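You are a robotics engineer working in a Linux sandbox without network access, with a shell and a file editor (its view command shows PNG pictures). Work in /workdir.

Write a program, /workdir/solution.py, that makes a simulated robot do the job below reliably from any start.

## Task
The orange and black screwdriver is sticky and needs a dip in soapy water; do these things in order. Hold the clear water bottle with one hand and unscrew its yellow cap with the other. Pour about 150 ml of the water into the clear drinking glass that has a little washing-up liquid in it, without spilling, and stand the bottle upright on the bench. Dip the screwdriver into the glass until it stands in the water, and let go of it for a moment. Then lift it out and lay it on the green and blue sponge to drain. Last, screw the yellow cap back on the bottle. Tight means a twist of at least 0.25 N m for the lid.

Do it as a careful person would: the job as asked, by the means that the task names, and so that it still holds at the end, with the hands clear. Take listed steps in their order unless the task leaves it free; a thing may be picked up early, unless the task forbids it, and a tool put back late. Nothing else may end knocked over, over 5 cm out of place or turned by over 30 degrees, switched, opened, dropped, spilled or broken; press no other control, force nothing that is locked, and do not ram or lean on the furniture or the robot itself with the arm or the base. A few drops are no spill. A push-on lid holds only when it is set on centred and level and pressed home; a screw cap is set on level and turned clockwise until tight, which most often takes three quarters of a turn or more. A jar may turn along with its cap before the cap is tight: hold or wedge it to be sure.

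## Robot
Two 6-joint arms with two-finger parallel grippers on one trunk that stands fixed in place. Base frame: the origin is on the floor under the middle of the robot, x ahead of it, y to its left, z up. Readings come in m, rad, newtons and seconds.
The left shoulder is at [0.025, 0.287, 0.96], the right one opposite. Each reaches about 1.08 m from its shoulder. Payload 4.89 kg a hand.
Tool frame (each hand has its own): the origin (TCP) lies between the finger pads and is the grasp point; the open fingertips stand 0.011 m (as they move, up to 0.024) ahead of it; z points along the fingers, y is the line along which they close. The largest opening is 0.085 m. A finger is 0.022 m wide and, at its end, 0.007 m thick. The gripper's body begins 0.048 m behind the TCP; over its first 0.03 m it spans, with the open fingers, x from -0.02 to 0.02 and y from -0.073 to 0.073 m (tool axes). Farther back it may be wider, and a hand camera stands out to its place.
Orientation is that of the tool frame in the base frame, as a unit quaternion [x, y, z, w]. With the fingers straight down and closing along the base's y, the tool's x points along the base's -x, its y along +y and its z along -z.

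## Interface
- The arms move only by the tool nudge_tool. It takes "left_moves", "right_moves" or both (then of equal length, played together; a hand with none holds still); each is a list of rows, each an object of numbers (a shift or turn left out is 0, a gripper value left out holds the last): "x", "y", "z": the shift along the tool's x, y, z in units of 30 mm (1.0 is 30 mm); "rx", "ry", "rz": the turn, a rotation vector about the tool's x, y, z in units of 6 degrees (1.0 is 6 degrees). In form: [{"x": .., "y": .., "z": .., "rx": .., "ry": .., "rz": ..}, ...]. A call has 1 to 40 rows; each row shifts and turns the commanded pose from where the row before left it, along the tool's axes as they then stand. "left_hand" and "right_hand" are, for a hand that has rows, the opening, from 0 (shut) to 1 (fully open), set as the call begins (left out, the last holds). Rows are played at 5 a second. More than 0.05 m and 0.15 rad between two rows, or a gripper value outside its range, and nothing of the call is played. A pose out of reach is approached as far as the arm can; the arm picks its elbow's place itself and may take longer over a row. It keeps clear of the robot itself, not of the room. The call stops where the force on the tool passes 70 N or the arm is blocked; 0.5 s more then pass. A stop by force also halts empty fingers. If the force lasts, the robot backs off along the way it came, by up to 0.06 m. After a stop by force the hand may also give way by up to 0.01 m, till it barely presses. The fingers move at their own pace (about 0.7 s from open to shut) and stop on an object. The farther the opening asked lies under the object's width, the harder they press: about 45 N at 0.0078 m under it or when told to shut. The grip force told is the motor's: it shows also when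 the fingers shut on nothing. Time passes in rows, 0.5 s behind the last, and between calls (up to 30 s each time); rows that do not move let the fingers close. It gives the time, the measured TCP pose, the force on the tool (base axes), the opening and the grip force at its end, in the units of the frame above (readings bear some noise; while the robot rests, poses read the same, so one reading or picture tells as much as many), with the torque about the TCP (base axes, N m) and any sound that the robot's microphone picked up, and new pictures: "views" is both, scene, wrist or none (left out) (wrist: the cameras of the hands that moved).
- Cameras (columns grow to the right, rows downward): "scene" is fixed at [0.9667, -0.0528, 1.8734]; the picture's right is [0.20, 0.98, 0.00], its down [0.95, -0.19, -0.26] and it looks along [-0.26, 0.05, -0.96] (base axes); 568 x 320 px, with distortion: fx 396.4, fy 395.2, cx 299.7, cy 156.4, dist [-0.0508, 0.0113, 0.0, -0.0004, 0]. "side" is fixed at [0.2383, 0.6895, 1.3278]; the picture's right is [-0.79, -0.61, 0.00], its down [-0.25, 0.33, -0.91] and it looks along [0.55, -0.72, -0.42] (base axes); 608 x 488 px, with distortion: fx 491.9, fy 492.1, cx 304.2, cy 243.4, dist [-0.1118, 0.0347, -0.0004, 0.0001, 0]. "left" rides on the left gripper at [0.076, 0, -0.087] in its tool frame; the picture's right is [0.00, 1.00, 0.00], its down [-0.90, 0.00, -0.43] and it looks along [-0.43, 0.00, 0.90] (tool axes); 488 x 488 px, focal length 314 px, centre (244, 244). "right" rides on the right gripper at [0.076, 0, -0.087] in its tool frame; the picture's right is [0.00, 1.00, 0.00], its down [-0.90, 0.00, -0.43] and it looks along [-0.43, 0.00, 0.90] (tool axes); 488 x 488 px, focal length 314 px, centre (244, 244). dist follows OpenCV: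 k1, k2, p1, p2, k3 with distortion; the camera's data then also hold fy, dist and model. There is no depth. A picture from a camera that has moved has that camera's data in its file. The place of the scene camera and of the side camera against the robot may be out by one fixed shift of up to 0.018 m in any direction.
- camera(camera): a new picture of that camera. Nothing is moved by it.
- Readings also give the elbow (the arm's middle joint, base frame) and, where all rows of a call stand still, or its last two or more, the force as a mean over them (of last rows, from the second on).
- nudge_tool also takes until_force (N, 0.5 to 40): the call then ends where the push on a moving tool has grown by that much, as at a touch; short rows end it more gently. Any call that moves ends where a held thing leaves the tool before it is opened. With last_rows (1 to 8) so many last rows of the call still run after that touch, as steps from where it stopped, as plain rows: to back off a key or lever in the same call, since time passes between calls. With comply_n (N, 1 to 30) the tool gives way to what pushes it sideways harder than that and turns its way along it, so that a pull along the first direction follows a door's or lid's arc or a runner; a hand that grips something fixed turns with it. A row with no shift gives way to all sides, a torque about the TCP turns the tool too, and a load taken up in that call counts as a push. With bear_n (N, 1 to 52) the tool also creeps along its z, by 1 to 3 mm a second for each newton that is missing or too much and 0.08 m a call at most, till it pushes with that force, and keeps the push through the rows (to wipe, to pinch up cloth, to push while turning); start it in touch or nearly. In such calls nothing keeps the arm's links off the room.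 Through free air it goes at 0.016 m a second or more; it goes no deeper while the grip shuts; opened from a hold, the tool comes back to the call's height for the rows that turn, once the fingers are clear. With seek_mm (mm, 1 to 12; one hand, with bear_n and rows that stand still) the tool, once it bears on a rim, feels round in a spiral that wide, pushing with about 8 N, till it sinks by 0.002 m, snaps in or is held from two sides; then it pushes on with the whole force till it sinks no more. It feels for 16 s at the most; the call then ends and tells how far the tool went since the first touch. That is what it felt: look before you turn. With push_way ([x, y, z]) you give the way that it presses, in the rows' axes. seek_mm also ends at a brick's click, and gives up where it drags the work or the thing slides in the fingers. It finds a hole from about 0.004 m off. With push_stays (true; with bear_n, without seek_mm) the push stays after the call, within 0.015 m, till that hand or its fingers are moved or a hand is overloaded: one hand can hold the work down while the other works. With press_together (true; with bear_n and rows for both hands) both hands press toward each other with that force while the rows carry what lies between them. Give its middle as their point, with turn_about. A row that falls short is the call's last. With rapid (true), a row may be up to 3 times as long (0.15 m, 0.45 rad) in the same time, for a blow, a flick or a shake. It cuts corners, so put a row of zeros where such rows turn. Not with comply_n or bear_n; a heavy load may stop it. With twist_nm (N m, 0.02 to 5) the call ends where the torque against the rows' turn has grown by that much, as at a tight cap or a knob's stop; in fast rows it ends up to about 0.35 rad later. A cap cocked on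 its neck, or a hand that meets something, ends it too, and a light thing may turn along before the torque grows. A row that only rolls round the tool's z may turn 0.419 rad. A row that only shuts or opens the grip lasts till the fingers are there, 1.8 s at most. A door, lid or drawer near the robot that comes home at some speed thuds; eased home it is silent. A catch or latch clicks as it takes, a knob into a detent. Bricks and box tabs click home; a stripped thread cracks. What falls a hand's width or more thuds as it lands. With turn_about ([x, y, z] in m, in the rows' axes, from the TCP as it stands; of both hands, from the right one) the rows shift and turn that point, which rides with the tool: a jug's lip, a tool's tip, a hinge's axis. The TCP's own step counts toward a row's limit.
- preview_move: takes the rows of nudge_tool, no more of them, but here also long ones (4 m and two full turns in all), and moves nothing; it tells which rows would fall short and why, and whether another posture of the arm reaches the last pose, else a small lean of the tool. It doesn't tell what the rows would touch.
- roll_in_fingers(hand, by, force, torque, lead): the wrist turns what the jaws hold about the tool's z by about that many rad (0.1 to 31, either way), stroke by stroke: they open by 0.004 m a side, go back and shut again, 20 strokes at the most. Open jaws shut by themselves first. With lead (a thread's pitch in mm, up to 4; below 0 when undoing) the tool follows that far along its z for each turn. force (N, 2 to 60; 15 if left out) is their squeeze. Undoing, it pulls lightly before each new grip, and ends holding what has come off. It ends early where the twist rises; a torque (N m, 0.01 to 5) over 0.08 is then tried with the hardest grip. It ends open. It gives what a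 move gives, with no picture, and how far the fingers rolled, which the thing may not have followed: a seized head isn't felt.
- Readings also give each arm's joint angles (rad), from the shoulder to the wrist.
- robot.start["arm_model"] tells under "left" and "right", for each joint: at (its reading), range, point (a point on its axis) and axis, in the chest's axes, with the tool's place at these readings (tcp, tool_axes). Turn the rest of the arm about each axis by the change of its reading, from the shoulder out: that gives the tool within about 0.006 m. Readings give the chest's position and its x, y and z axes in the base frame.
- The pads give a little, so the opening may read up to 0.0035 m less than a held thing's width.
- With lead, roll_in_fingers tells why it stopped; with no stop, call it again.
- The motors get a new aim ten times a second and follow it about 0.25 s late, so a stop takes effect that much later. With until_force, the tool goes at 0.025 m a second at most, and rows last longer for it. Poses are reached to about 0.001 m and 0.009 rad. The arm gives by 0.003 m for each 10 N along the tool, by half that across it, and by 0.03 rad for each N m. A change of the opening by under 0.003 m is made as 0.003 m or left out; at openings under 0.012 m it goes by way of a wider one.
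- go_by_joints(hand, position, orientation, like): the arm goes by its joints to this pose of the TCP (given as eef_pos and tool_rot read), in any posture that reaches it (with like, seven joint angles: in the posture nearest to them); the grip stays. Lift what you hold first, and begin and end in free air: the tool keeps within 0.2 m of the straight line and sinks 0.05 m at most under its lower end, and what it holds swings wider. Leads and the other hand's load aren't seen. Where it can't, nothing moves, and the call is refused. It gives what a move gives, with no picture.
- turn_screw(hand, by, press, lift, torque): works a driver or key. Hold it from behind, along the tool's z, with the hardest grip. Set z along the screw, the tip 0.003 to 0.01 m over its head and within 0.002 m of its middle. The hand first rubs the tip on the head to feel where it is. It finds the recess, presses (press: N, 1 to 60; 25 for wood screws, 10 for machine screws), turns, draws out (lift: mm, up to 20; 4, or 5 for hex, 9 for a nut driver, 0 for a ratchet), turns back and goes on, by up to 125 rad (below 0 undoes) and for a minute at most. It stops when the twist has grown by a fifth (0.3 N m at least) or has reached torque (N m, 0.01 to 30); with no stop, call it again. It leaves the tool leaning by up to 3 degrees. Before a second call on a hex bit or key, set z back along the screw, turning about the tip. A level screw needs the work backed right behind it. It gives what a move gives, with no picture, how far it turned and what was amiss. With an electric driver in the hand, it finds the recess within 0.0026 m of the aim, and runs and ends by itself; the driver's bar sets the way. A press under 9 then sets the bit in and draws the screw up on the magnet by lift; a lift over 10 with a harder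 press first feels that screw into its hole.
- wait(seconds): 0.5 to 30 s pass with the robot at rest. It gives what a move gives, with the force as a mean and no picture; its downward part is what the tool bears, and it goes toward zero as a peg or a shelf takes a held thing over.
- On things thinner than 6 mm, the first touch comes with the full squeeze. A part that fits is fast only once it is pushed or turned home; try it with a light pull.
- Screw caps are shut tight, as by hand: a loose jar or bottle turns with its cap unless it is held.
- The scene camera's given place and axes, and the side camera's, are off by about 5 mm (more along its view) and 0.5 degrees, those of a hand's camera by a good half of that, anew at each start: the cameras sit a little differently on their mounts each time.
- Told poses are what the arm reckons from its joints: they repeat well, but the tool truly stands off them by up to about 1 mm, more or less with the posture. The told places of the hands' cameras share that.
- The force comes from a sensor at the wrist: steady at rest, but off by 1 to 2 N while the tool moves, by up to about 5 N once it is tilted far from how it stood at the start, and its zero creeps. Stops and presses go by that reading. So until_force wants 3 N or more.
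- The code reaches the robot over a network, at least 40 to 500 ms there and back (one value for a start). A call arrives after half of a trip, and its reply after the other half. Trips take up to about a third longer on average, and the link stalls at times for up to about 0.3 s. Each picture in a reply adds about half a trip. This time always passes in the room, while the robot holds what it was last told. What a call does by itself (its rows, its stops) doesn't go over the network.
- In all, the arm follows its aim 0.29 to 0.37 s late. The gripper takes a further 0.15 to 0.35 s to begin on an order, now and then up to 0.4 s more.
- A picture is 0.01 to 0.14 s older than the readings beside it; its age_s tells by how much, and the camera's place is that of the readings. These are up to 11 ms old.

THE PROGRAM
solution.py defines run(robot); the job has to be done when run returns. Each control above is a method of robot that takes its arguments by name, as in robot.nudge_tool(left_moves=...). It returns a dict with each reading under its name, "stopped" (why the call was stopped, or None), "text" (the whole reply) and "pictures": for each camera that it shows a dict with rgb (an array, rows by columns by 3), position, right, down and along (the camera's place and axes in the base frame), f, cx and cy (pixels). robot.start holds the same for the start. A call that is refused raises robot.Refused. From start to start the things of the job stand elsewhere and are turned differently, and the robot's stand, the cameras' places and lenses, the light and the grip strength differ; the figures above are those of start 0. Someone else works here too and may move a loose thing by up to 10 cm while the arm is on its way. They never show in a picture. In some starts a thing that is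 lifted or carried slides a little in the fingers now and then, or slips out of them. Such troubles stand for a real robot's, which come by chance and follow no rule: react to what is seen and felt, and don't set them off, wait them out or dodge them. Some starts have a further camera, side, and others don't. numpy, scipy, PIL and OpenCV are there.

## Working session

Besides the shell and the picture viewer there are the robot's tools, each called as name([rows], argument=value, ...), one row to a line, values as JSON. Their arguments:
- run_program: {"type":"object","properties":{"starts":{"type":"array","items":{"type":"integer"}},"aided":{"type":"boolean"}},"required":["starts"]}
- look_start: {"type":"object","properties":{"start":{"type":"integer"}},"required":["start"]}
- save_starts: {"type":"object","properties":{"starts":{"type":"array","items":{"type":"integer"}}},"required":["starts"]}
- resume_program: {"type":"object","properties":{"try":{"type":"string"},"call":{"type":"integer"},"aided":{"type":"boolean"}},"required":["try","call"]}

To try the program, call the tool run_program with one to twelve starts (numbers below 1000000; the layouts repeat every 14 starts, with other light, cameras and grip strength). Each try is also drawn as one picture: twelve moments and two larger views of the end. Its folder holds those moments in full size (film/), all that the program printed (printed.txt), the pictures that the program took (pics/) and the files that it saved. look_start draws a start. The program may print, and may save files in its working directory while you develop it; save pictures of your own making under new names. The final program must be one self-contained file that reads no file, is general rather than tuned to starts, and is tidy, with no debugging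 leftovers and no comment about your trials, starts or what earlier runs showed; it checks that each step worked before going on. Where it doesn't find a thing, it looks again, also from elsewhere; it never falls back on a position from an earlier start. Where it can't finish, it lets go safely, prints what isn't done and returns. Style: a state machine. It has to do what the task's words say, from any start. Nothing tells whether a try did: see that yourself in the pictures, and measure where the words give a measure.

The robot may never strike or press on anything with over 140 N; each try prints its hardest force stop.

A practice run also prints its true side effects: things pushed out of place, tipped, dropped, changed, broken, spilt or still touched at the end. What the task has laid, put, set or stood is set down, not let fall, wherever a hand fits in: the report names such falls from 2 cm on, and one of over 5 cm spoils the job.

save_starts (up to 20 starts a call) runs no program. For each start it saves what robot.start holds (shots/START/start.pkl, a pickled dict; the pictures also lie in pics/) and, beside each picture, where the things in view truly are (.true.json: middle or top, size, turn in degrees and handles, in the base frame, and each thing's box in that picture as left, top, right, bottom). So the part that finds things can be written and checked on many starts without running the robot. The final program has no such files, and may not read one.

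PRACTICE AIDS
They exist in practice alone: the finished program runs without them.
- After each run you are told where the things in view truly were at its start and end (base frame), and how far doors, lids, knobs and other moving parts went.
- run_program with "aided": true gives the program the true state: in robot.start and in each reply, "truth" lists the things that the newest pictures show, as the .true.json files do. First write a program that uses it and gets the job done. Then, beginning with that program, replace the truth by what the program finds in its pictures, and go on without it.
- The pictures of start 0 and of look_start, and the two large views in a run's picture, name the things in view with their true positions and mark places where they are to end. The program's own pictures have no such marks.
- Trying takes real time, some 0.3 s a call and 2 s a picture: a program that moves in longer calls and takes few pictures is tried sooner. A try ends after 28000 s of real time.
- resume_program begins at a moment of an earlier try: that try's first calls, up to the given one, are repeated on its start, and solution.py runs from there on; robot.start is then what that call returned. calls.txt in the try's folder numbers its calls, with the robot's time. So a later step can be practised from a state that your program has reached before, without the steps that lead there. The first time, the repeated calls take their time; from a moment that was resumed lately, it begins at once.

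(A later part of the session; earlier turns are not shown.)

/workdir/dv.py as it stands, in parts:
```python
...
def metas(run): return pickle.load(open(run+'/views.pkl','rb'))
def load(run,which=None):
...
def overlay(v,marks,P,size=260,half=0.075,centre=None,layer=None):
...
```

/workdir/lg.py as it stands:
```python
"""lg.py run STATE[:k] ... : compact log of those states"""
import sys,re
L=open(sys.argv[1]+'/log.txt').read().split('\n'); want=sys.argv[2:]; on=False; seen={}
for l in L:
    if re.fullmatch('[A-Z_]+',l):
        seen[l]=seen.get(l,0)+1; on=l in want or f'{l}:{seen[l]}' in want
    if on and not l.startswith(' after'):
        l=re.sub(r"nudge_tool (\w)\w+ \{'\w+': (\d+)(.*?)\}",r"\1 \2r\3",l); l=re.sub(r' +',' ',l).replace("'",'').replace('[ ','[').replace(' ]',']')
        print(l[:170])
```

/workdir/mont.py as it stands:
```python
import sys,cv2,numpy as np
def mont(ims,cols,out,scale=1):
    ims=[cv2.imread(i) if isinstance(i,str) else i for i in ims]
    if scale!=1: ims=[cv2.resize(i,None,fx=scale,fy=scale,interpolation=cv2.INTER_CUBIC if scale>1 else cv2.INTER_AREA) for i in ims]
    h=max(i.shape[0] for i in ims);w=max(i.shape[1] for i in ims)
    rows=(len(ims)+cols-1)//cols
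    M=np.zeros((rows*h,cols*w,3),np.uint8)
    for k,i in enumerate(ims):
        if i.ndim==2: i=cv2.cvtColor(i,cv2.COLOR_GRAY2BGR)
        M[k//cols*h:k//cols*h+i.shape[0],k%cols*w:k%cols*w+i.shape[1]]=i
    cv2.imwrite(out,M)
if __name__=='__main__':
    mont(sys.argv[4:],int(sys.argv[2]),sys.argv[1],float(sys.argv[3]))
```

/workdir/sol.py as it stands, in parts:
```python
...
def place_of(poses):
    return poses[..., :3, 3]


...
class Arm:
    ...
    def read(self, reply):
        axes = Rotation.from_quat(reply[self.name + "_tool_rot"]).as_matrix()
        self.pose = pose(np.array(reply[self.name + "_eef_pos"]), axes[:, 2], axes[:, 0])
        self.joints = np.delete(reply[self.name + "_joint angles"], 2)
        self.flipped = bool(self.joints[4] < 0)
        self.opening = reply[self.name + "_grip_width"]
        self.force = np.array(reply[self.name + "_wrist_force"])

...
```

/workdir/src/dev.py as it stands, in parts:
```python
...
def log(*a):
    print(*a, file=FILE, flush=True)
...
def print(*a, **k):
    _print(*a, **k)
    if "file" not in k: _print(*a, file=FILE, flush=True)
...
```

run_program(starts=[100,101,102,103,104,105,106,107], aided=true)

```text
start 100: the program ran to its end; ended at 652 s after 244 calls; force stops 0; side effects: none; picture: runs/012_start100/film.png
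truly, at the start (base frame, m): water bottle middle [0.765, 0.049, 0.856], turned -13.0 degrees; drinking glass middle [0.661, -0.035, 0.805], turned 100.0 degrees; repair bench top top [0.96, -0.02, 0.75], turned 0.0 degrees; cross screwdriver middle [0.779, -0.346, 0.765], turned -5.0 degrees; sponge middle [0.675, 0.251, 0.766]; lid middle [0.765, 0.049, 0.96], turned -13.0 degrees
truly, at the end (base frame, m): water bottle middle [0.641, 0.079, 0.856], turned -3.0 degrees; drinking glass middle [0.661, -0.035, 0.805], turned 100.0 degrees; repair bench top top [0.96, -0.02, 0.75], turned 0.0 degrees; cross screwdriver middle [0.646, 0.236, 0.787], turned -148.0 degrees; sponge middle [0.675, 0.251, 0.766]; lid middle [0.641, 0.079, 0.96], turned -158.0 degrees
truly, parts that move: pedal footswitch slides from 0 (shut) to 3 (open) mm: -0 at the start, -0 to -0 on the way, -0 at the end; tape stop key slides from 0 (shut) to 4 (open) mm: -0 at the start, -0 to -0 on the way, -0 at the end; echo time knob turns from 0 (shut) to 270 (open) degrees: 0 at the start, 0 to 0 on the way, 0 at the end; tape rewind key slides from 0 (shut) to 4 (open) mm: -0 at the start, -0 to -0 on the way, -0 at the end; tape play key slides from 0 (shut) to 4 (open) mm: -0 at the start, -0 to -0 on the way, -0 at the end; tape record key slides from 0 (shut) to 4 (open) mm: -0 at the start, -0 to -0 on the way, -0 at the end; tape volume knob turns from 0 (shut) to 270 (open) degrees: 0 at the start, 0 to 0 on the way, 0 at the end; echo mix knob turns from 0 (shut) to 270 (open) degrees: 0 at the start, 0 to 0 on the way, 0 at the end
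SURVEY
HOLD_BOTTLE
UNSCREW
PUT_CAP_DOWN
POUR
  setback: the glass is not to be seen where it was
SEARCH
POUR
STAND_BOTTLE
TAKE_DRIVER
  setback: the driver slipped out of the fingers
SEARCH
TAKE_DRIVER
DIP
TAKE_DRIVER
DRAIN
TAKE_CAP
HOLD_BOTTLE
SCREW_ON
CLEAR_HANDS
Done, with about 150 ml poured.

start 101: the program ran to its end; ended at 511 s after 224 calls; force stops 0; side effects: none; picture: runs/012_start101/film.png
truly, at the start (base frame, m): water bottle middle [0.673, 0.114, 0.856], turned 173.0 degrees; drinking glass middle [0.795, 0.015, 0.805], turned 122.0 degrees; repair bench top top [0.96, -0.07, 0.75], turned 0.0 degrees; cross screwdriver middle [0.67, -0.482, 0.765], turned 61.0 degrees; sponge middle [0.778, 0.366, 0.766]; lid middle [0.673, 0.114, 0.96], turned 173.0 degrees; solid state drive middle [0.896, -0.1, 0.804], turned -90.0 degrees; solid state drive middle [0.931, -0.1, 0.804], turned -90.0 degrees
truly, at the end (base frame, m): water bottle middle [0.672, -0.319, 0.856], turned 165.0 degrees; drinking glass middle [0.795, 0.015, 0.805], turned 122.0 degrees; repair bench top top [0.96, -0.07, 0.75], turned 0.0 degrees; cross screwdriver middle [0.748, 0.384, 0.795], turned 151.0 degrees; sponge middle [0.778, 0.366, 0.766]; lid middle [0.672, -0.319, 0.96], turned -15.0 degrees
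truly, parts that move: tape rewind key slides from 0 (shut) to 4 (open) mm: -0 at the start, -0 to -0 on the way, -0 at the end; tape play key slides from 0 (shut) to 4 (open) mm: -0 at the start, -0 to -0 on the way, -0 at the end; tape stop key slides from 0 (shut) to 4 (open) mm: -0 at the start, -0 to -0 on the way, -0 at the end; tape volume knob turns from 0 (shut) to 270 (open) degrees: 0 at the start, 0 to 0 on the way, 0 at the end; pedal footswitch slides from 0 (shut) to 3 (open) mm: -0 at the start, -0 to -0 on the way, -0 at the end; echo mix knob turns from 0 (shut) to 270 (open) degrees: 0 at the start, 0 to 0 on the way, 0 at the end; echo time knob turns from 0 (shut) to 270 (open) degrees: 0 at the start, 0 to 0 on the way, 0 at the end; tape record key slides from 0 (shut) to 4 (open) mm: -0 at the start, -0 to -0 on the way, -0 at the end
SURVEY
HOLD_BOTTLE
UNSCREW
PUT_CAP_DOWN
POUR
STAND_BOTTLE
TAKE_DRIVER
DIP
TAKE_DRIVER
  setback: the driver is not to be seen where it was
SEARCH
TAKE_DRIVER
DRAIN
TAKE_CAP
HOLD_BOTTLE
SCREW_ON
CLEAR_HANDS
Done, with about 146 ml poured.

start 102: the program ran to its end; ended at 508 s after 214 calls; force stops 0; side effects: none; picture: runs/012_start102/film.png
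truly, at the start (base frame, m): water bottle middle [0.613, -0.12, 0.856], turned -134.0 degrees; drinking glass middle [0.801, -0.139, 0.805], turned 172.0 degrees; repair bench top top [0.96, -0.07, 0.75], turned 0.0 degrees; cross screwdriver middle [0.847, -0.401, 0.765], turned -92.0 degrees; sponge middle [0.755, 0.381, 0.766]; lid middle [0.613, -0.12, 0.96], turned -134.0 degrees
truly, at the end (base frame, m): water bottle middle [0.805, -0.009, 0.856], turned -85.0 degrees; drinking glass middle [0.801, -0.139, 0.805], turned 172.0 degrees; repair bench top top [0.96, -0.07, 0.75], turned 0.0 degrees; cross screwdriver middle [0.736, 0.409, 0.796], turned 125.0 degrees; sponge middle [0.755, 0.381, 0.766]
truly, parts that move: tape rewind key slides from 0 (shut) to 4 (open) mm: -0 at the start, -0 to -0 on the way, -0 at the end; tape play key slides from 0 (shut) to 4 (open) mm: -0 at the start, -0 to -0 on the way, -0 at the end; tape stop key slides from 0 (shut) to 4 (open) mm: -0 at the start, -0 to -0 on the way, -0 at the end; pedal footswitch slides from 0 (shut) to 3 (open) mm: -0 at the start, -0 to -0 on the way, -0 at the end; echo time knob turns from 0 (shut) to 270 (open) degrees: 0 at the start, 0 to 0 on the way, 0 at the end; dock copy key slides from 0 (shut) to 3 (open) mm: -0 at the start, -0 to -0 on the way, -0 at the end; lead test key slides from 0 (shut) to 3 (open) mm: -0 at the start, -0 to -0 on the way, -0 at the end; tape record key slides from 0 (shut) to 4 (open) mm: -0 at the start, -0 to -0 on the way, -0 at the end
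SURVEY
HOLD_BOTTLE
UNSCREW
PUT_CAP_DOWN
POUR
STAND_BOTTLE
TAKE_DRIVER
DIP
TAKE_DRIVER
DRAIN
TAKE_CAP
HOLD_BOTTLE
SCREW_ON
CLEAR_HANDS
  setback: the bottle is not to be seen where it was
SEARCH
CLEAR_HANDS
Done, with about 154 ml poured.

start 103: the program ran to its end; ended at 529 s after 202 calls; force stops 0; side effects: none; picture: runs/012_start103/film.png
truly, at the start (base frame, m): water bottle middle [0.824, 0.109, 0.856], turned 145.0 degrees; drinking glass middle [0.881, -0.206, 0.805], turned 40.0 degrees; repair bench top top [1.01, -0.07, 0.75], turned 0.0 degrees; cross screwdriver middle [0.782, -0.572, 0.765], turned 157.0 degrees; sponge middle [0.772, 0.256, 0.766]; lid middle [0.824, 0.109, 0.96], turned 145.0 degrees
truly, at the end (base frame, m): water bottle middle [0.687, -0.12, 0.856], turned 128.0 degrees; drinking glass middle [0.881, -0.206, 0.805], turned 40.0 degrees; repair bench top top [1.01, -0.07, 0.75], turned 0.0 degrees; cross screwdriver middle [0.795, 0.231, 0.794], turned -64.0 degrees; sponge middle [0.772, 0.256, 0.766]; lid middle [0.687, -0.12, 0.96], turned -36.0 degrees
truly, parts that move: tape stop key slides from 0 (shut) to 4 (open) mm: -0 at the start, -0 to -0 on the way, -0 at the end; tape rewind key slides from 0 (shut) to 4 (open) mm: -0 at the start, -0 to -0 on the way, -0 at the end; tape volume knob turns from 0 (shut) to 270 (open) degrees: 0 at the start, 0 to 0 on the way, 0 at the end; pedal footswitch slides from 0 (shut) to 3 (open) mm: -0 at the start, -0 to -0 on the way, -0 at the end; echo mix knob turns from 0 (shut) to 270 (open) degrees: 0 at the start, 0 to 0 on the way, 0 at the end; echo time knob turns from 0 (shut) to 270 (open) degrees: 0 at the start, 0 to 0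 on the way, 0 at the end; pedal power switch slides from 0 (shut) to 12 (open) mm: 0 at the start, 0 to 0 on the way, 0 at the end; dock copy key slides from 0 (shut) to 3 (open) mm: -0 at the start, -0 to -0 on the way, -0 at the end
SURVEY
HOLD_BOTTLE
UNSCREW
PUT_CAP_DOWN
POUR
STAND_BOTTLE
TAKE_DRIVER
DIP
TAKE_DRIVER
DRAIN
TAKE_CAP
HOLD_BOTTLE
  setback: the bottle is not where the plan had it
HOLD_BOTTLE
SCREW_ON
CLEAR_HANDS
Done, with about 150 ml poured.

start 104: the program ran to its end; ended at 476 s after 204 calls; force stops 0; side effects: none; picture: runs/012_start104/film.png
truly, at the start (base frame, m): water bottle middle [0.606, 0.185, 0.856], turned 91.0 degrees; drinking glass middle [0.756, -0.038, 0.805], turned -110.0 degrees; repair bench top top [0.96, -0.02, 0.75], turned 0.0 degrees; cross screwdriver middle [0.66, -0.378, 0.765], turned 152.0 degrees; sponge middle [0.77, 0.517, 0.766]; lid middle [0.606, 0.185, 0.96], turned 91.0 degrees
truly, at the end (base frame, m): water bottle middle [0.718, -0.202, 0.856], turned 93.0 degrees; drinking glass middle [0.756, -0.038, 0.805], turned -110.0 degrees; repair bench top top [0.96, -0.02, 0.75], turned 0.0 degrees; cross screwdriver middle [0.747, 0.493, 0.795], turned -125.0 degrees; sponge middle [0.77, 0.517, 0.766]; lid middle [0.718, -0.202, 0.96], turned -109.0 degrees
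truly, parts that move: tape stop key slides from 0 (shut) to 4 (open) mm: -0 at the start, -0 to -0 on the way, -0 at the end; tape rewind key slides from 0 (shut) to 4 (open) mm: -0 at the start, -0 to -0 on the way, -0 at the end; tape volume knob turns from 0 (shut) to 270 (open) degrees: 0 at the start, 0 to 0 on the way, 0 at the end; pedal power switch slides from 0 (shut) to 12 (open) mm: 0 at the start, 0 to 0 on the way, 0 at the end; pedal footswitch slides from 0 (shut) to 3 (open) mm: -0 at the start, -0 to -0 on the way, -0 at the end; echo time knob turns from 0 (shut) to 270 (open) degrees: 0 at the start, 0 to 0 on the way, 0 at the end; echo mix knob turns from 0 (shut) to 270 (open) degrees: 0 at the start, 0 to 0 on the way, 0 at the end; tape record key slides from 0 (shut) to 4 (open) mm: -0 at the start, -0 to -0 on the way, -0 at the end
SURVEY
HOLD_BOTTLE
UNSCREW
PUT_CAP_DOWN
POUR
STAND_BOTTLE
TAKE_DRIVER
DIP
TAKE_DRIVER
DRAIN
TAKE_CAP
HOLD_BOTTLE
SCREW_ON
CLEAR_HANDS
Done, with about 149 ml poured.

start 105: the program ran to its end; ended at 613 s after 249 calls; force stops 0; side effects: none; picture: runs/012_start105/film.png
truly, at the start (base frame, m): water bottle middle [0.753, 0.303, 0.856], turned 88.0 degrees; drinking glass middle [0.795, -0.005, 0.805], turned 101.0 degrees; repair bench top top [0.96, -0.02, 0.75], turned 0.0 degrees; cross screwdriver middle [0.699, -0.493, 0.765], turned 61.0 degrees; sponge middle [0.688, 0.502, 0.766]; lid middle [0.753, 0.303, 0.96], turned 88.0 degrees
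truly, at the end (base frame, m): water bottle middle [0.647, -0.366, 0.856], turned 62.0 degrees; drinking glass middle [0.795, -0.005, 0.805], turned 101.0 degrees; repair bench top top [0.96, -0.02, 0.75], turned 0.0 degrees; cross screwdriver middle [0.668, 0.477, 0.795], turned -105.0 degrees; sponge middle [0.688, 0.502, 0.766]; lid middle [0.647, -0.366, 0.96], turned -88.0 degrees
truly, parts that move: tape stop key slides from 0 (shut) to 4 (open) mm: -0 at the start, -0 to -0 on the way, -0 at the end; tape rewind key slides from 0 (shut) to 4 (open) mm: -0 at the start, -0 to -0 on the way, -0 at the end; tape play key slides from 0 (shut) to 4 (open) mm: -0 at the start, -0 to -0 on the way, -0 at the end; tape record key slides from 0 (shut) to 4 (open) mm: -0 at the start, -0 to -0 on the way, -0 at the end; tape volume knob turns from 0 (shut) to 270 (open) degrees: 0 at the start, 0 to 0 on the way, 0 at the end; tape recorder lid turns from 0 (shut) to 100 (open) degrees: -0 at the start, -0 to -0 on the way, -0 at the end; echo time knob turns from 0 (shut) to 270 (open) degrees: 0 at the start, 0 to 0 on the way, 0 at the end; echo mix knob turns from 0 (shut) to 270 (open) degrees: 0 at the start, 0 to 0 on the way, 0 at the end
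SURVEY
HOLD_BOTTLE
UNSCREW
PUT_CAP_DOWN
POUR
STAND_BOTTLE
TAKE_DRIVER
DIP
TAKE_DRIVER
  setback: the driver is not to be seen where it was
SEARCH
TAKE_DRIVER
DRAIN
TAKE_CAP
HOLD_BOTTLE
  setback: the cap slipped out of the fingers
SEARCH
TAKE_CAP
HOLD_BOTTLE
SCREW_ON
CLEAR_HANDS
Done, with about 152 ml poured.

start 106: the program ran to its end; ended at 483 s after 198 calls; force stops 0; side effects: none; picture: runs/012_start106/film.png
truly, at the start (base frame, m): water bottle middle [0.717, 0.088, 0.856], turned 33.0 degrees; drinking glass middle [0.797, -0.182, 0.805], turned -22.0 degrees; repair bench top top [0.96, -0.02, 0.75], turned 0.0 degrees; cross screwdriver middle [0.753, -0.076, 0.765], turned 168.0 degrees; sponge middle [0.801, 0.425, 0.766]; lid middle [0.717, 0.088, 0.96], turned 33.0 degrees
truly, at the end (base frame, m): water bottle middle [0.643, -0.408, 0.856], turned 13.0 degrees; drinking glass middle [0.797, -0.182, 0.805], turned -22.0 degrees; repair bench top top [0.96, -0.02, 0.75], turned 0.0 degrees; cross screwdriver middle [0.824, 0.447, 0.791], turned 48.0 degrees; sponge middle [0.801, 0.425, 0.766]; lid middle [0.643, -0.408, 0.96], turned 168.0 degrees
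truly, parts that move: tape stop key slides from 0 (shut) to 4 (open) mm: -0 at the start, -0 to -0 on the way, -0 at the end; echo time knob turns from 0 (shut) to 270 (open) degrees: 0 at the start, 0 to 0 on the way, 0 at the end; echo mix knob turns from 0 (shut) to 270 (open) degrees: 0 at the start, 0 to 0 on the way, 0 at the end; pedal power switch slides from 0 (shut) to 12 (open) mm: 0 at the start, 0 to 0 on the way, 0 at the end; pedal footswitch slides from 0 (shut) to 3 (open) mm: -0 at the start, -0 to -0 on the way, -0 at the end; tape play key slides from 0 (shut) to 4 (open) mm: -0 at the start, -0 to -0 on the way, -0 at the end; tape rewind key slides from 0 (shut) to 4 (open) mm: -0 at the start, -0 to -0 on the way, -0 at the end; tape record key slides from 0 (shut) to 4 (open) mm: -0 at the start, -0 to -0 on the way, -0 at the end
SURVEY
HOLD_BOTTLE
UNSCREW
PUT_CAP_DOWN
POUR
STAND_BOTTLE
TAKE_DRIVER
DIP
TAKE_DRIVER
DRAIN
TAKE_CAP
HOLD_BOTTLE
SCREW_ON
CLEAR_HANDS
Done, with about 147 ml poured.

start 107: the program ran to its end; ended at 440 s after 209 calls; force stops 0; side effects: none; picture: runs/012_start107/film.png
truly, at the start (base frame, m): water bottle middle [0.779, 0.077, 0.856], turned -174.0 degrees; drinking glass middle [0.79, -0.205, 0.805], turned -164.0 degrees; repair bench top top [0.96, -0.07, 0.75], turned 0.0 degrees; cross screwdriver middle [0.68, -0.339, 0.765], turned -9.0 degrees; sponge middle [0.79, 0.298, 0.766]; lid middle [0.779, 0.077, 0.96], turned -174.0 degrees
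truly, at the end (base frame, m): water bottle middle [0.657, -0.17, 0.856], turned -165.0 degrees; drinking glass middle [0.79, -0.205, 0.805], turned -164.0 degrees; repair bench top top [0.96, -0.07, 0.75], turned 0.0 degrees; cross screwdriver middle [0.628, 0.048, 0.765], turned -56.0 degrees; sponge middle [0.79, 0.298, 0.766]
truly, parts that move: tape rewind key slides from 0 (shut) to 4 (open) mm: -0 at the start, -0 to -0 on the way, -0 at the end; tape play key slides from 0 (shut) to 4 (open) mm: -0 at the start, -0 to -0 on the way, -0 at the end; tape stop key slides from 0 (shut) to 4 (open) mm: -0 at the start, -0 to -0 on the way, -0 at the end; tape volume knob turns from 0 (shut) to 270 (open) degrees: 0 at the start, 0 to 0 on the way, 0 at the end; pedal footswitch slides from 0 (shut) to 3 (open) mm: -0 at the start, -0 to -0 on the way, -0 at the end; dock copy key slides from 0 (shut) to 3 (open) mm: -0 at the start, -0 to -0 on the way, -0 at the end; tape record key slides from 0 (shut) to 4 (open) mm: -0 at the start, -0 to -0 on the way, -0 at the end; tape recorder lid turns from 0 (shut) to 100 (open) degrees: -0 at the start, -0 to -0 on the way, -0 at the end
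SURVEY
HOLD_BOTTLE
UNSCREW
PUT_CAP_DOWN
POUR
STAND_BOTTLE
TAKE_DRIVER
DIP
TAKE_DRIVER
DRAIN
  setback: the sponge is not to be seen where it was
SEARCH
DRAIN
  setback: the sponge is not to be seen where it was
SEARCH
DRAIN
  setback: the sponge is not to be seen where it was
SEARCH
DRAIN
  setback: the sponge is not to be seen where it was
SEARCH
DRAIN
  setback: the sponge is not to be seen where it was
SEARCH
Not done: laying the screwdriver on the sponge; screwing the cap on; clearing the hands.
```

```bash
cd /workdir && cat > sm.py <<'E'
"""sm.py runs... : states, setbacks, belief errors"""
import sys,re
for r in sys.argv[1:]:
    print('==',r); st=''; last=None
    for l in open(r+'/log.txt').read().split('\n'):
        if re.fullmatch('[A-Z_]+',l): st=l
        k=[(m[0],[int(float(x)/4) for x in m[1].split()]) for m in re.findall(r'OFF ([\w ]+) \[(.*?)\]',l)]
        show='setback' in l or 'moved' in l and 'spot' not in l and 'inspect' not in l or 'TEXT' in l or 'Error' in l or (k and k!=last) or 'roll_in' in l and st=='SCREW_ON' or 'left the tool' in l
        if k: last=k
        if show: print(' ',st,re.sub(r' +',' ',re.sub(r"\{'by.*?\}",'',l)).replace('. ',' ').replace('.]',']').replace('[ ','[')[:190])
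E
python3 sm.py runs/012_*
```

```text
== runs/012_start100
  POUR  setback: the glass is not to be seen where it was
  POUR  view 28 right OFF held bottle [3 -7 -0] tilt 79 vs 79
  POUR  view 29 right OFF held bottle [4 -7 -0] tilt 81 vs 81
  TAKE_DRIVER  #146 t=359.5 nudge_tool right {'right_moves': 10} [0.7279 -0.3414 0.8647] F [-0.1 -0.1 0.2] w 0.0 stopped in row 10 (right hand): the held thing left the tool; the commanded pose is now the
  TAKE_DRIVER  setback: the driver slipped out of the fingers
  DIP  view 46 left OFF held driver [-3 3 2] tilt 100 vs 15
  DIP  view 48 left OFF driver [-8 5 7] tilt 111 vs 15
  DRAIN  view 53 left OFF held driver [3 3 3] tilt 166 vs 87
  SCREW_ON  view 62 right OFF held cap [-1 0 -6] tilt 1 vs 0
  SCREW_ON  #237 t=633.1 roll_in_fingers right [0.6414 0.0797 0.9787] F [0.2 -0.2 0.2] w 0.0463 the twist at the wrist rose to the torque asked for
== runs/012_start101
  POUR  view 16 right OFF held bottle [-1 -6 2] tilt 67 vs 67
  POUR  view 18 right OFF held bottle [2 18 -5] tilt 72 vs 72
  POUR  view 19 right OFF held bottle [1 10 -3] tilt 74 vs 74
  POUR  view 21 right OFF held bottle [1 4 -1] tilt 77 vs 77
  DIP  view 33 left OFF held driver [3 -0 3] tilt 75 vs 15
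  DIP  view 35 left OFF driver [-1 -1 8] tilt 62 vs 15
  TAKE_DRIVER  view 37 scene OFF driver [12 -3 2] tilt 62 vs 23
  TAKE_DRIVER  setback: the driver is not to be seen where it was
  DRAIN  view 47 left OFF held driver [5 -2 -6] tilt 5 vs 87
  SCREW_ON  #217 t=493.9 roll_in_fingers right [0.673 -0.3212 0.9778] F [-0.1 1.8 1.4] w 0.0464 the twist at the wrist rose to the torque asked for
== runs/012_start102
  POUR  view 15 right OFF held bottle [1 -5 -0] tilt 62 vs 62
  POUR  view 16 right OFF held bottle [4 -12 4] tilt 67 vs 67
  POUR  view 17 right OFF held bottle [-10 22 -9] tilt 70 vs 70
  POUR  view 18 right OFF held bottle [-7 17 -7] tilt 72 vs 72
  POUR  view 19 right OFF held bottle [-8 18 -7] tilt 74 vs 74
  POUR  view 20 right OFF held bottle [-6 14 -5] tilt 76 vs 76
  POUR  view 22 right OFF held bottle [-4 8 -3] tilt 79 vs 79
  POUR  view 24 right OFF held bottle [-4 8 -4] tilt 80 vs 80
  POUR  view 25 right OFF held bottle [-4 8 -3] tilt 80 vs 80
  STAND_BOTTLE  view 27 scene OFF held bottle [-4 -1 -8] tilt 0 vs 0
  DIP  view 33 right OFF held driver [3 -2 2] tilt 75 vs 15
  TAKE_DRIVER  view 36 scene OFF driver [8 -4 2] tilt 62 vs 25
  TAKE_DRIVER  view 38 left OFF driver [7 -3 2] tilt 62 vs 25
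  DRAIN  view 39 left OFF held driver [3 -4 -6] tilt 12 vs 87
  SCREW_ON  #193 t=466.1 roll_in_fingers right [0.8059 -0.0098 0.9778] F [0.3 -0.2 -0.6] w 0.0472 the twist at the wrist rose to the torque asked for
  CLEAR_HANDS  setback: the bottle is not to be seen where it was
== runs/012_start103
  POUR  view 15 right OFF held bottle [-2 7 -0] tilt 62 vs 62
  TAKE_DRIVER  view 27 scene OFF bottle [145 56 1] tilt 0 vs 0
  DIP  view 30 left OFF bottle [145 56 1] tilt 0 vs 0 OFF held driver [2 3 3] tilt 77 vs 15
  DIP  view 32 left OFF bottle [145 56 1] tilt 0 vs 0 OFF driver [-3 3 8] tilt 62 vs 15
  TAKE_DRIVER  view 34 scene OFF bottle [145 56 1] tilt 0 vs 0
  DRAIN  view 38 left OFF bottle [145 56 1] tilt 0 vs 0 OFF driver [-10 -4 1] tilt 79 vs 87
  TAKE_CAP  view 39 scene OFF bottle [145 56 1] tilt 0 vs 0
  HOLD_BOTTLE  setback: the bottle is not where the plan had it
  SCREW_ON  #195 t=511.2 roll_in_fingers right [0.6885 -0.1202 0.9787] F [-0.2 0.2 -0.7] w 0.0464 the twist at the wrist rose to the torque asked for
== runs/012_start104
  POUR  view 16 right OFF held bottle [-5 8 -4] tilt 67 vs 67
  POUR  view 17 right OFF held bottle [-5 8 -3] tilt 70 vs 70
  DIP  view 33 left OFF held driver [3 -1 2] tilt 73 vs 15
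  DRAIN  view 40 left OFF held driver [2 5 -3] tilt 7 vs 87
  SCREW_ON  #197 t=459.1 roll_in_fingers right [0.7186 -0.2027 0.9755] F [-0.2 0.3 0.2] w 0.0461 the twist at the wrist rose to the torque asked for
== runs/012_start105
  POUR  view 16 right OFF held bottle [3 -9 3] tilt 67 vs 67
  POUR  view 17 right OFF held bottle [-5 12 -5] tilt 70 vs 70
  POUR  view 18 right OFF held bottle [-6 17 -5] tilt 72 vs 72
  POUR  view 19 right OFF held bottle [-2 7 -3] tilt 74 vs 74
  POUR  view 20 right OFF held bottle [-6 8 -2] tilt 76 vs 76
  POUR  view 22 right OFF held bottle [-7 7 -3] tilt 79 vs 79
  POUR  view 23 right OFF held bottle [-7 8 -2] tilt 80 vs 80
  POUR  view 24 right OFF held bottle [-7 7 -2] tilt 81 vs 81
  POUR  view 25 right OFF held bottle [-5 3 -2] tilt 81 vs 81
  STAND_BOTTLE  view 27 scene OFF held bottle [-5 -0 -4] tilt 2 vs 0
  STAND_BOTTLE  view 28 left OFF bottle [-7 6 1] tilt 0 vs 0
  DIP  view 34 left OFF driver [-1 -3 9] tilt 63 vs 15
  TAKE_DRIVER  setback: the driver is not to be seen where it was
  DRAIN  view 46 left OFF held driver [-0 5 -2] tilt 21 vs 88
  DRAIN  view 47 left OFF driver [11 -3 -0] tilt 6 vs 87
  HOLD_BOTTLE  #201 t=482.5 nudge_tool right {'right_moves': 30} [0.7739 -0.2543 0.9803] F [-0.5 0.1 0.1] w 0.0092 stopped in row 9 (right hand): the held thing left the tool; the commanded pose is now th
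  HOLD_BOTTLE  TEXT ['heard: thud']
  HOLD_BOTTLE  setback: the cap slipped out of the fingers
  SCREW_ON  #242 t=594.2 roll_in_fingers right [0.6465 -0.367 0.9785] F [-0.2 0.3 0.1] w 0.0472 the twist at the wrist rose to the torque asked for
== runs/012_start106
  UNSCREW  view 8 right OFF bottle [8 -7 1] tilt 0 vs 0
  POUR  view 15 right OFF held bottle [-2 7 2] tilt 62 vs 62
  POUR  view 17 right OFF held bottle [-5 11 2] tilt 71 vs 70
  POUR  view 18 right OFF held bottle [-8 17 1] tilt 72 vs 72
  POUR  view 20 right OFF held bottle [-7 17 1] tilt 76 vs 76
  POUR  view 24 right OFF held bottle [-6 13 2] tilt 81 vs 81
  STAND_BOTTLE  view 27 scene OFF held bottle [-3 7 -1] tilt 0 vs 0
  DIP  view 34 left OFF driver [-7 -2 5] tilt 63 vs 15
  DRAIN  view 39 left OFF held driver [-3 4 3] tilt 161 vs 87
  DRAIN  TEXT ['heard: click, click']
  SCREW_ON  #191 t=464.7 roll_in_fingers right [0.6428 -0.4077 0.9778] F [-1 -0.5 0.2] w 0.0472 the twist at the wrist rose to the torque asked for
== runs/012_start107
  POUR  view 13 right OFF held bottle [1 -1 11] tilt 4 vs 0
  POUR  view 14 right OFF held bottle [1 -6 8] tilt 37 vs 37
  POUR  view 15 right OFF held bottle [-7 -2 1] tilt 62 vs 62
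  POUR  view 17 right OFF held bottle [-14 8 -3] tilt 70 vs 70
  POUR  view 20 right OFF held bottle [-11 3 -1] tilt 75 vs 75
  POUR  view 22 right OFF held bottle [-11 4 -1] tilt 78 vs 78
  POUR  view 23 right OFF held bottle [-11 3 -2] tilt 78 vs 78
  POUR  view 24 right OFF held bottle [-12 3 -1] tilt 79 vs 79
  STAND_BOTTLE  view 26 left OFF bottle [-17 10 1] tilt 0 vs 0
  DRAIN  view 37 left OFF held driver [-5 14 4] tilt 74 vs 87
  DRAIN  setback: the sponge is not to be seen where it was
  DRAIN  setback: the sponge is not to be seen where it was
  DRAIN  view 47 left OFF held driver [-4 14 3] tilt 74 vs 87
  DRAIN  setback: the sponge is not to be seen where it was
  SEARCH  view 48 right OFF held driver [-4 14 4] tilt 74 vs 87
  DRAIN  setback: the sponge is not to be seen where it was
  DRAIN  setback: the sponge is not to be seen where it was
  SEARCH  view 60 right OFF held driver [-4 14 3] tilt 74 vs 87
  SEARCH  #208 t=436.0 nudge_tool left {'left_moves': 23} [0.7349 0.064 0.9013] F [0.2 0.2 0.1] w 0.0 stopped in row 19 (left hand): the held thing left the tool; the commanded pose is now the measur
```

```bash
cd /workdir && cat > t_d.py <<'E'
from dv import *
ims=[]
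for r,idx in (('runs/012_start102',[14,16,17]),('runs/012_start101',[17,18]),('runs/012_start106',[18]),('runs/012_start107',[13,15,17]),('runs/012_start105',[16,17]),('runs/012_start104',[16])):
    for v,m in load(r,[i-1 for i in idx]):
        a=m['arms'][0]; P=a[0]@a[2][1]; c=place_of(P)+0.19*P[:3,2]
        ims.append(overlay(v,ring_marks,P,300,0.05,c)); ims.append(overlay(v,None,P,300,0.05,c,'yellow'))
mont(ims,6,'v/a.png',1)
E
python3 t_d.py
```

```text
(no output)
```

View /workdir/v/a.png

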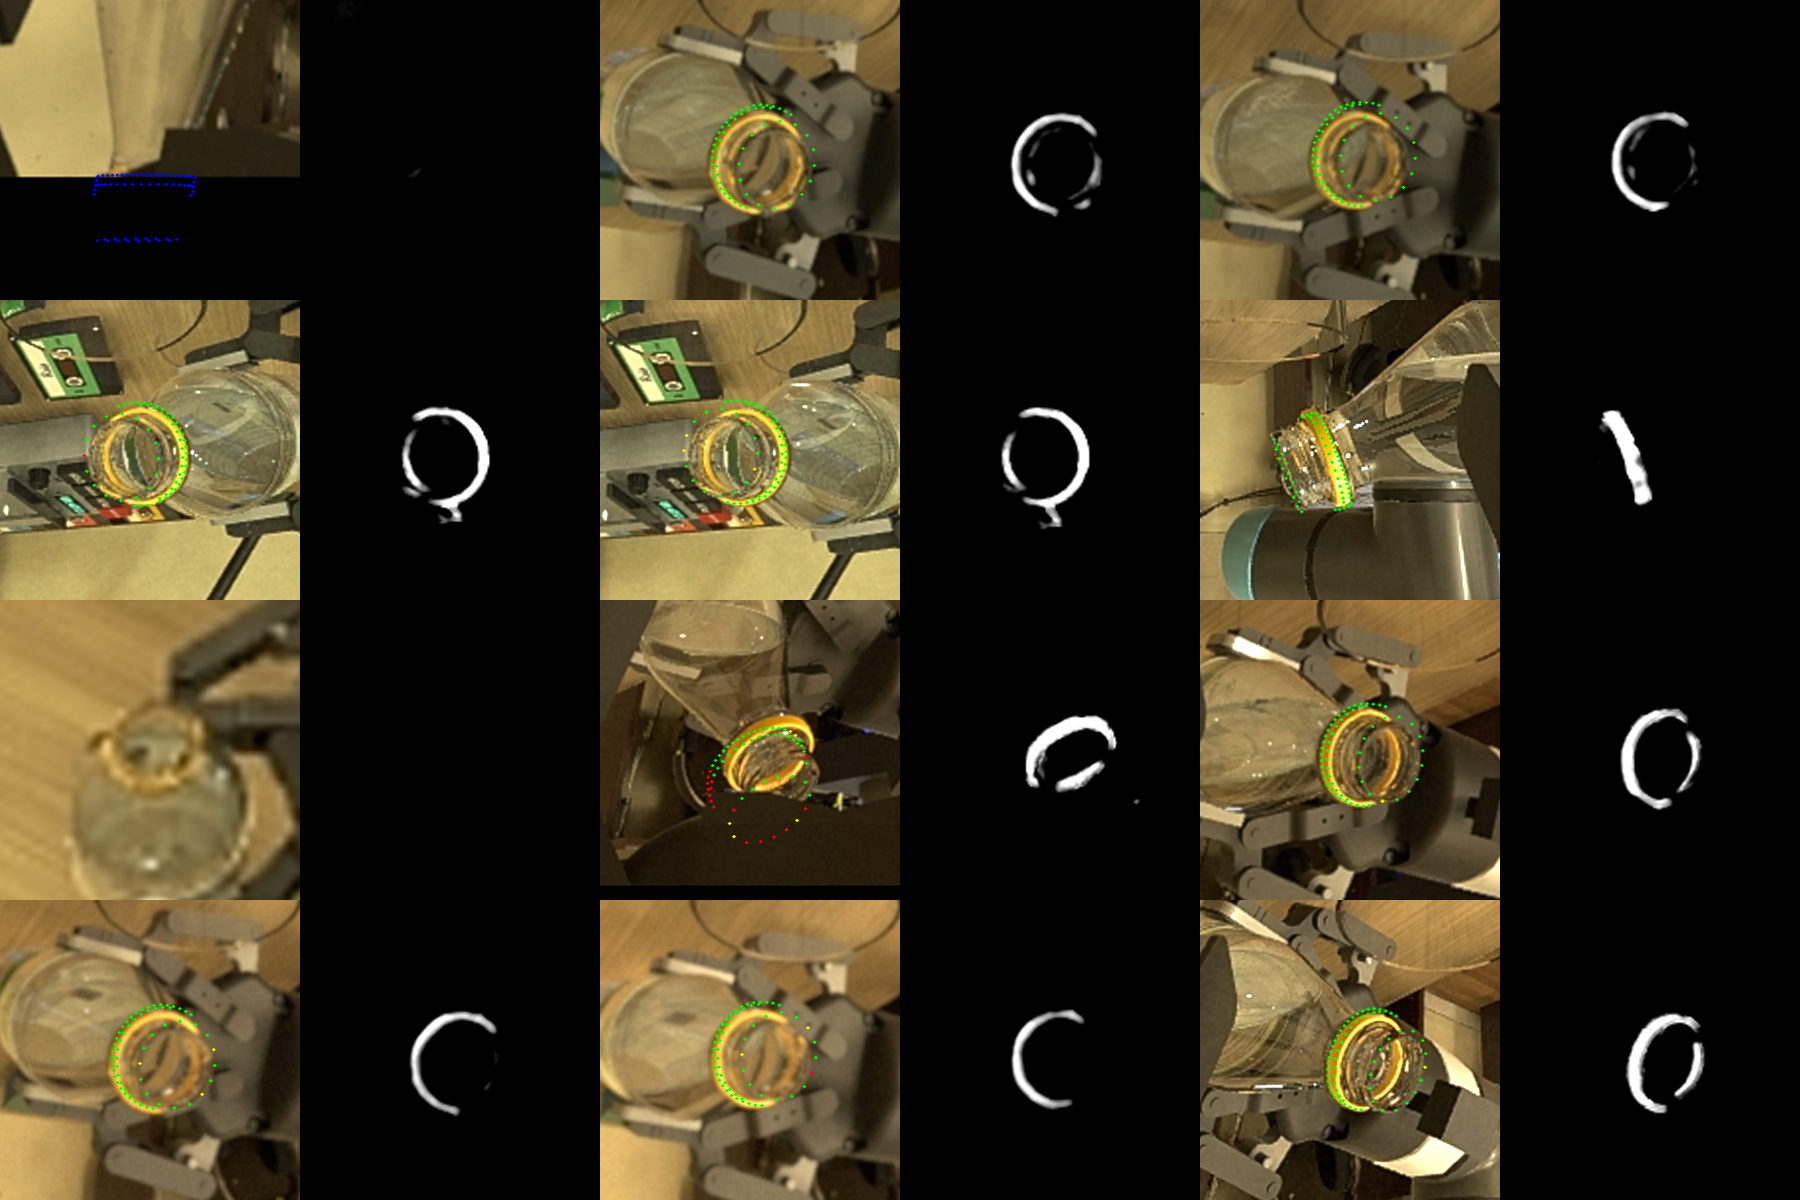

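```bash
cd /workdir && ls runs/00[2-6]_start9/pics | grep -i left | head -30; python3 lg.py runs/012_start103 STAND_BOTTLE; cat > t_d.py <<'E'
from dv import *
ims=[]
for r in ('runs/012_start100','runs/012_start103','runs/012_start107','runs/012_start102'):
    L=metas(r); idx=[i for i,m in enumerate(L) if m['camera']=='left' and m['state'] in('HOLD_BOTTLE','STAND_BOTTLE','CLEAR_HANDS','TAKE_DRIVER') and m['arms'][0][0][2,2]>-0.3]
    print(r,[(i,L[i]['state']) for i in idx])
    for v,m in load(r,idx[1:3]+idx[-1:]): ims.append(v.camera['rgb'][...,::-1])
mont(ims,4,'v/a.png',0.9)
E
python3 t_d.py
```

```text
000_left.json
000_left.png
000_left.json
000_left.png
011_left.json
011_left.png
016_left.json
016_left.png
019_left.json
019_left.png
021_left.json
021_left.png
024_left.json
024_left.png
031_left.json
031_left.png
064_left.json
064_left.png
068_left.json
068_left.png
101_left.json
101_left.png
199_left.json
199_left.png
119_left.json
119_left.png
STAND_BOTTLE
 #108 t=268.6 r 20r [0.52 -0.4389 1.1708] F [0.6 0.9 -0.7] w 0.0852 
 view 25 scene
 #110 t=271.7 l 2r [0.7555 -0.2388 0.8702] F [-0.5 0.2 -2.1] w 0.0596 
 #111 t=275.3 l 13r [0.6874 -0.1177 0.871] F [-0.9 2.5 -2.4] w 0.0596 
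 #112 t=276.6 l 2r, until_force: 6.0 [0.6861 -0.118 0.8661] F [-1.4 2.6 -2.7] w 0.0596 
 #113 t=279.9 l 23r, until_force: 5.0 [0.6867 -0.118 0.8456] F [-1.6 3. 0.6] w 0.0596 stopped in row 13 (left hand): the force on the tool changed by as much as was asked
 #114 t=281.4 l 1r, left_hand: 1.0 [0.6867 -0.1181 0.8456] F [-1.4 3.3 0.4] w 0.0852 
 #115 t=284.9 l 13r [0.5951 -0.0257 0.9954] F [-0.8 1.9 -0.2] w 0.0852 
 view 26 left
 locate q [0.82]
 spot bottle [0.8333 -0.064 0.75] moved [146.3 55.1 0.] err [145.3 56. 0.5] tilt 0
 #117 t=289.7 l 17r [0.619 0.4411 1.1685] F [-1.1 3.9 -0.6] w 0.0852 
runs/012_start100 [(6, 'HOLD_BOTTLE'), (7, 'HOLD_BOTTLE'), (34, 'TAKE_DRIVER'), (59, 'HOLD_BOTTLE'), (60, 'HOLD_BOTTLE'), (64, 'CLEAR_HANDS')]
runs/012_start103 [(6, 'HOLD_BOTTLE'), (7, 'HOLD_BOTTLE'), (26, 'TAKE_DRIVER'), (32, 'TAKE_DRIVER'), (43, 'HOLD_BOTTLE'), (45, 'HOLD_BOTTLE'), (46, 'HOLD_BOTTLE'), (50, 'CLEAR_HANDS')]
runs/012_start107 [(6, 'HOLD_BOTTLE'), (7, 'HOLD_BOTTLE'), (26, 'TAKE_DRIVER'), (32, 'TAKE_DRIVER')]
runs/012_start102 [(6, 'HOLD_BOTTLE'), (7, 'HOLD_BOTTLE'), (28, 'TAKE_DRIVER'), (34, 'TAKE_DRIVER'), (45, 'HOLD_BOTTLE'), (46, 'HOLD_BOTTLE'), (50, 'CLEAR_HANDS')]
```

View /workdir/v/a.png

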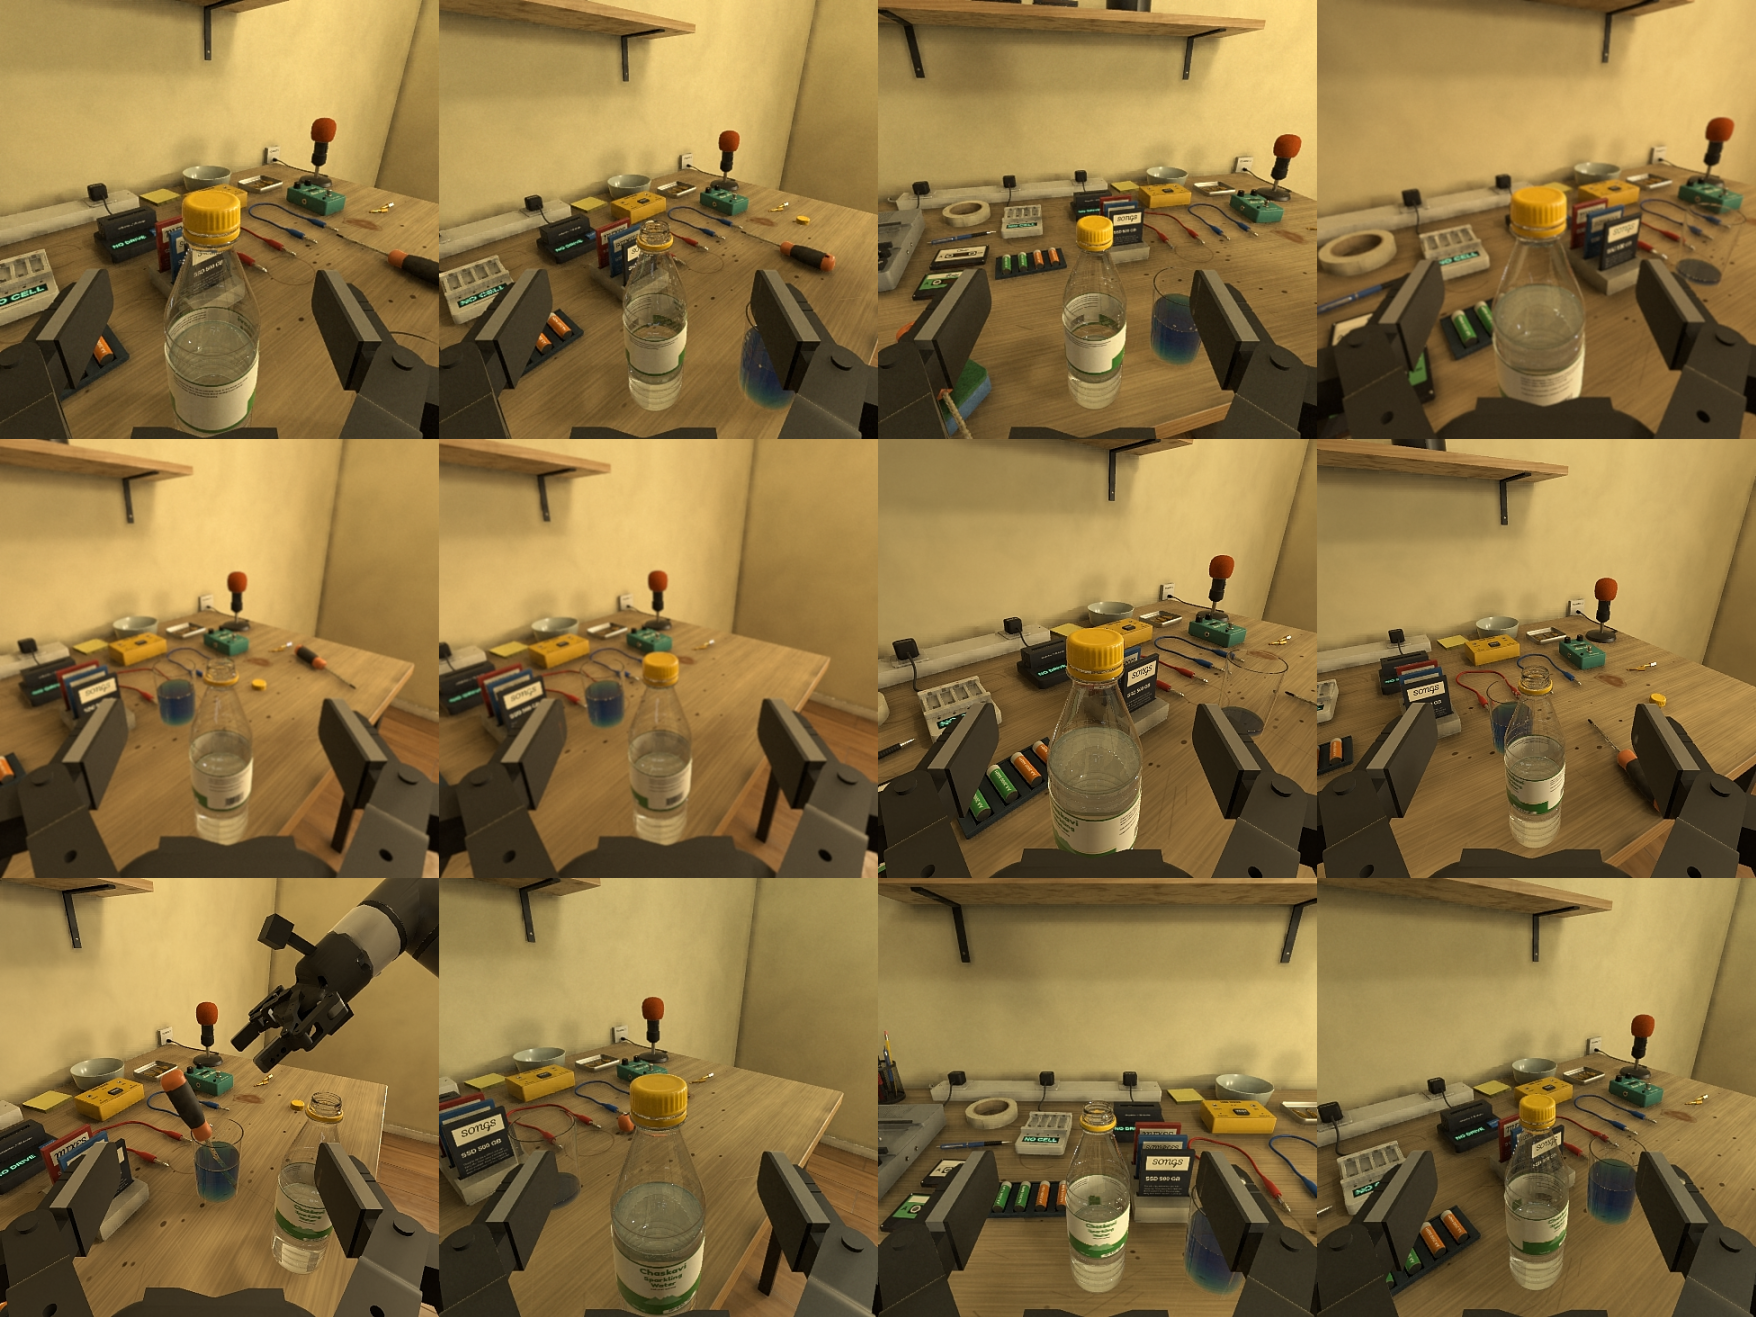

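```bash
cd /workdir && ls runs/00[2-6]_start9/pics/*left.png | grep -v 000_ | tr '\n' ' '; python3 mont.py v/a.png 4 0.8 $(ls runs/00[3-6]_start9/pics/*left.png | grep -v 000_ | head -8)
```

```text
runs/003_start9/pics/011_left.png runs/003_start9/pics/016_left.png runs/003_start9/pics/019_left.png runs/003_start9/pics/021_left.png runs/003_start9/pics/024_left.png runs/003_start9/pics/031_left.png runs/004_start9/pics/064_left.png runs/004_start9/pics/068_left.png runs/005_start9/pics/101_left.png runs/005_start9/pics/199_left.png runs/006_start9/pics/119_left.png 
```

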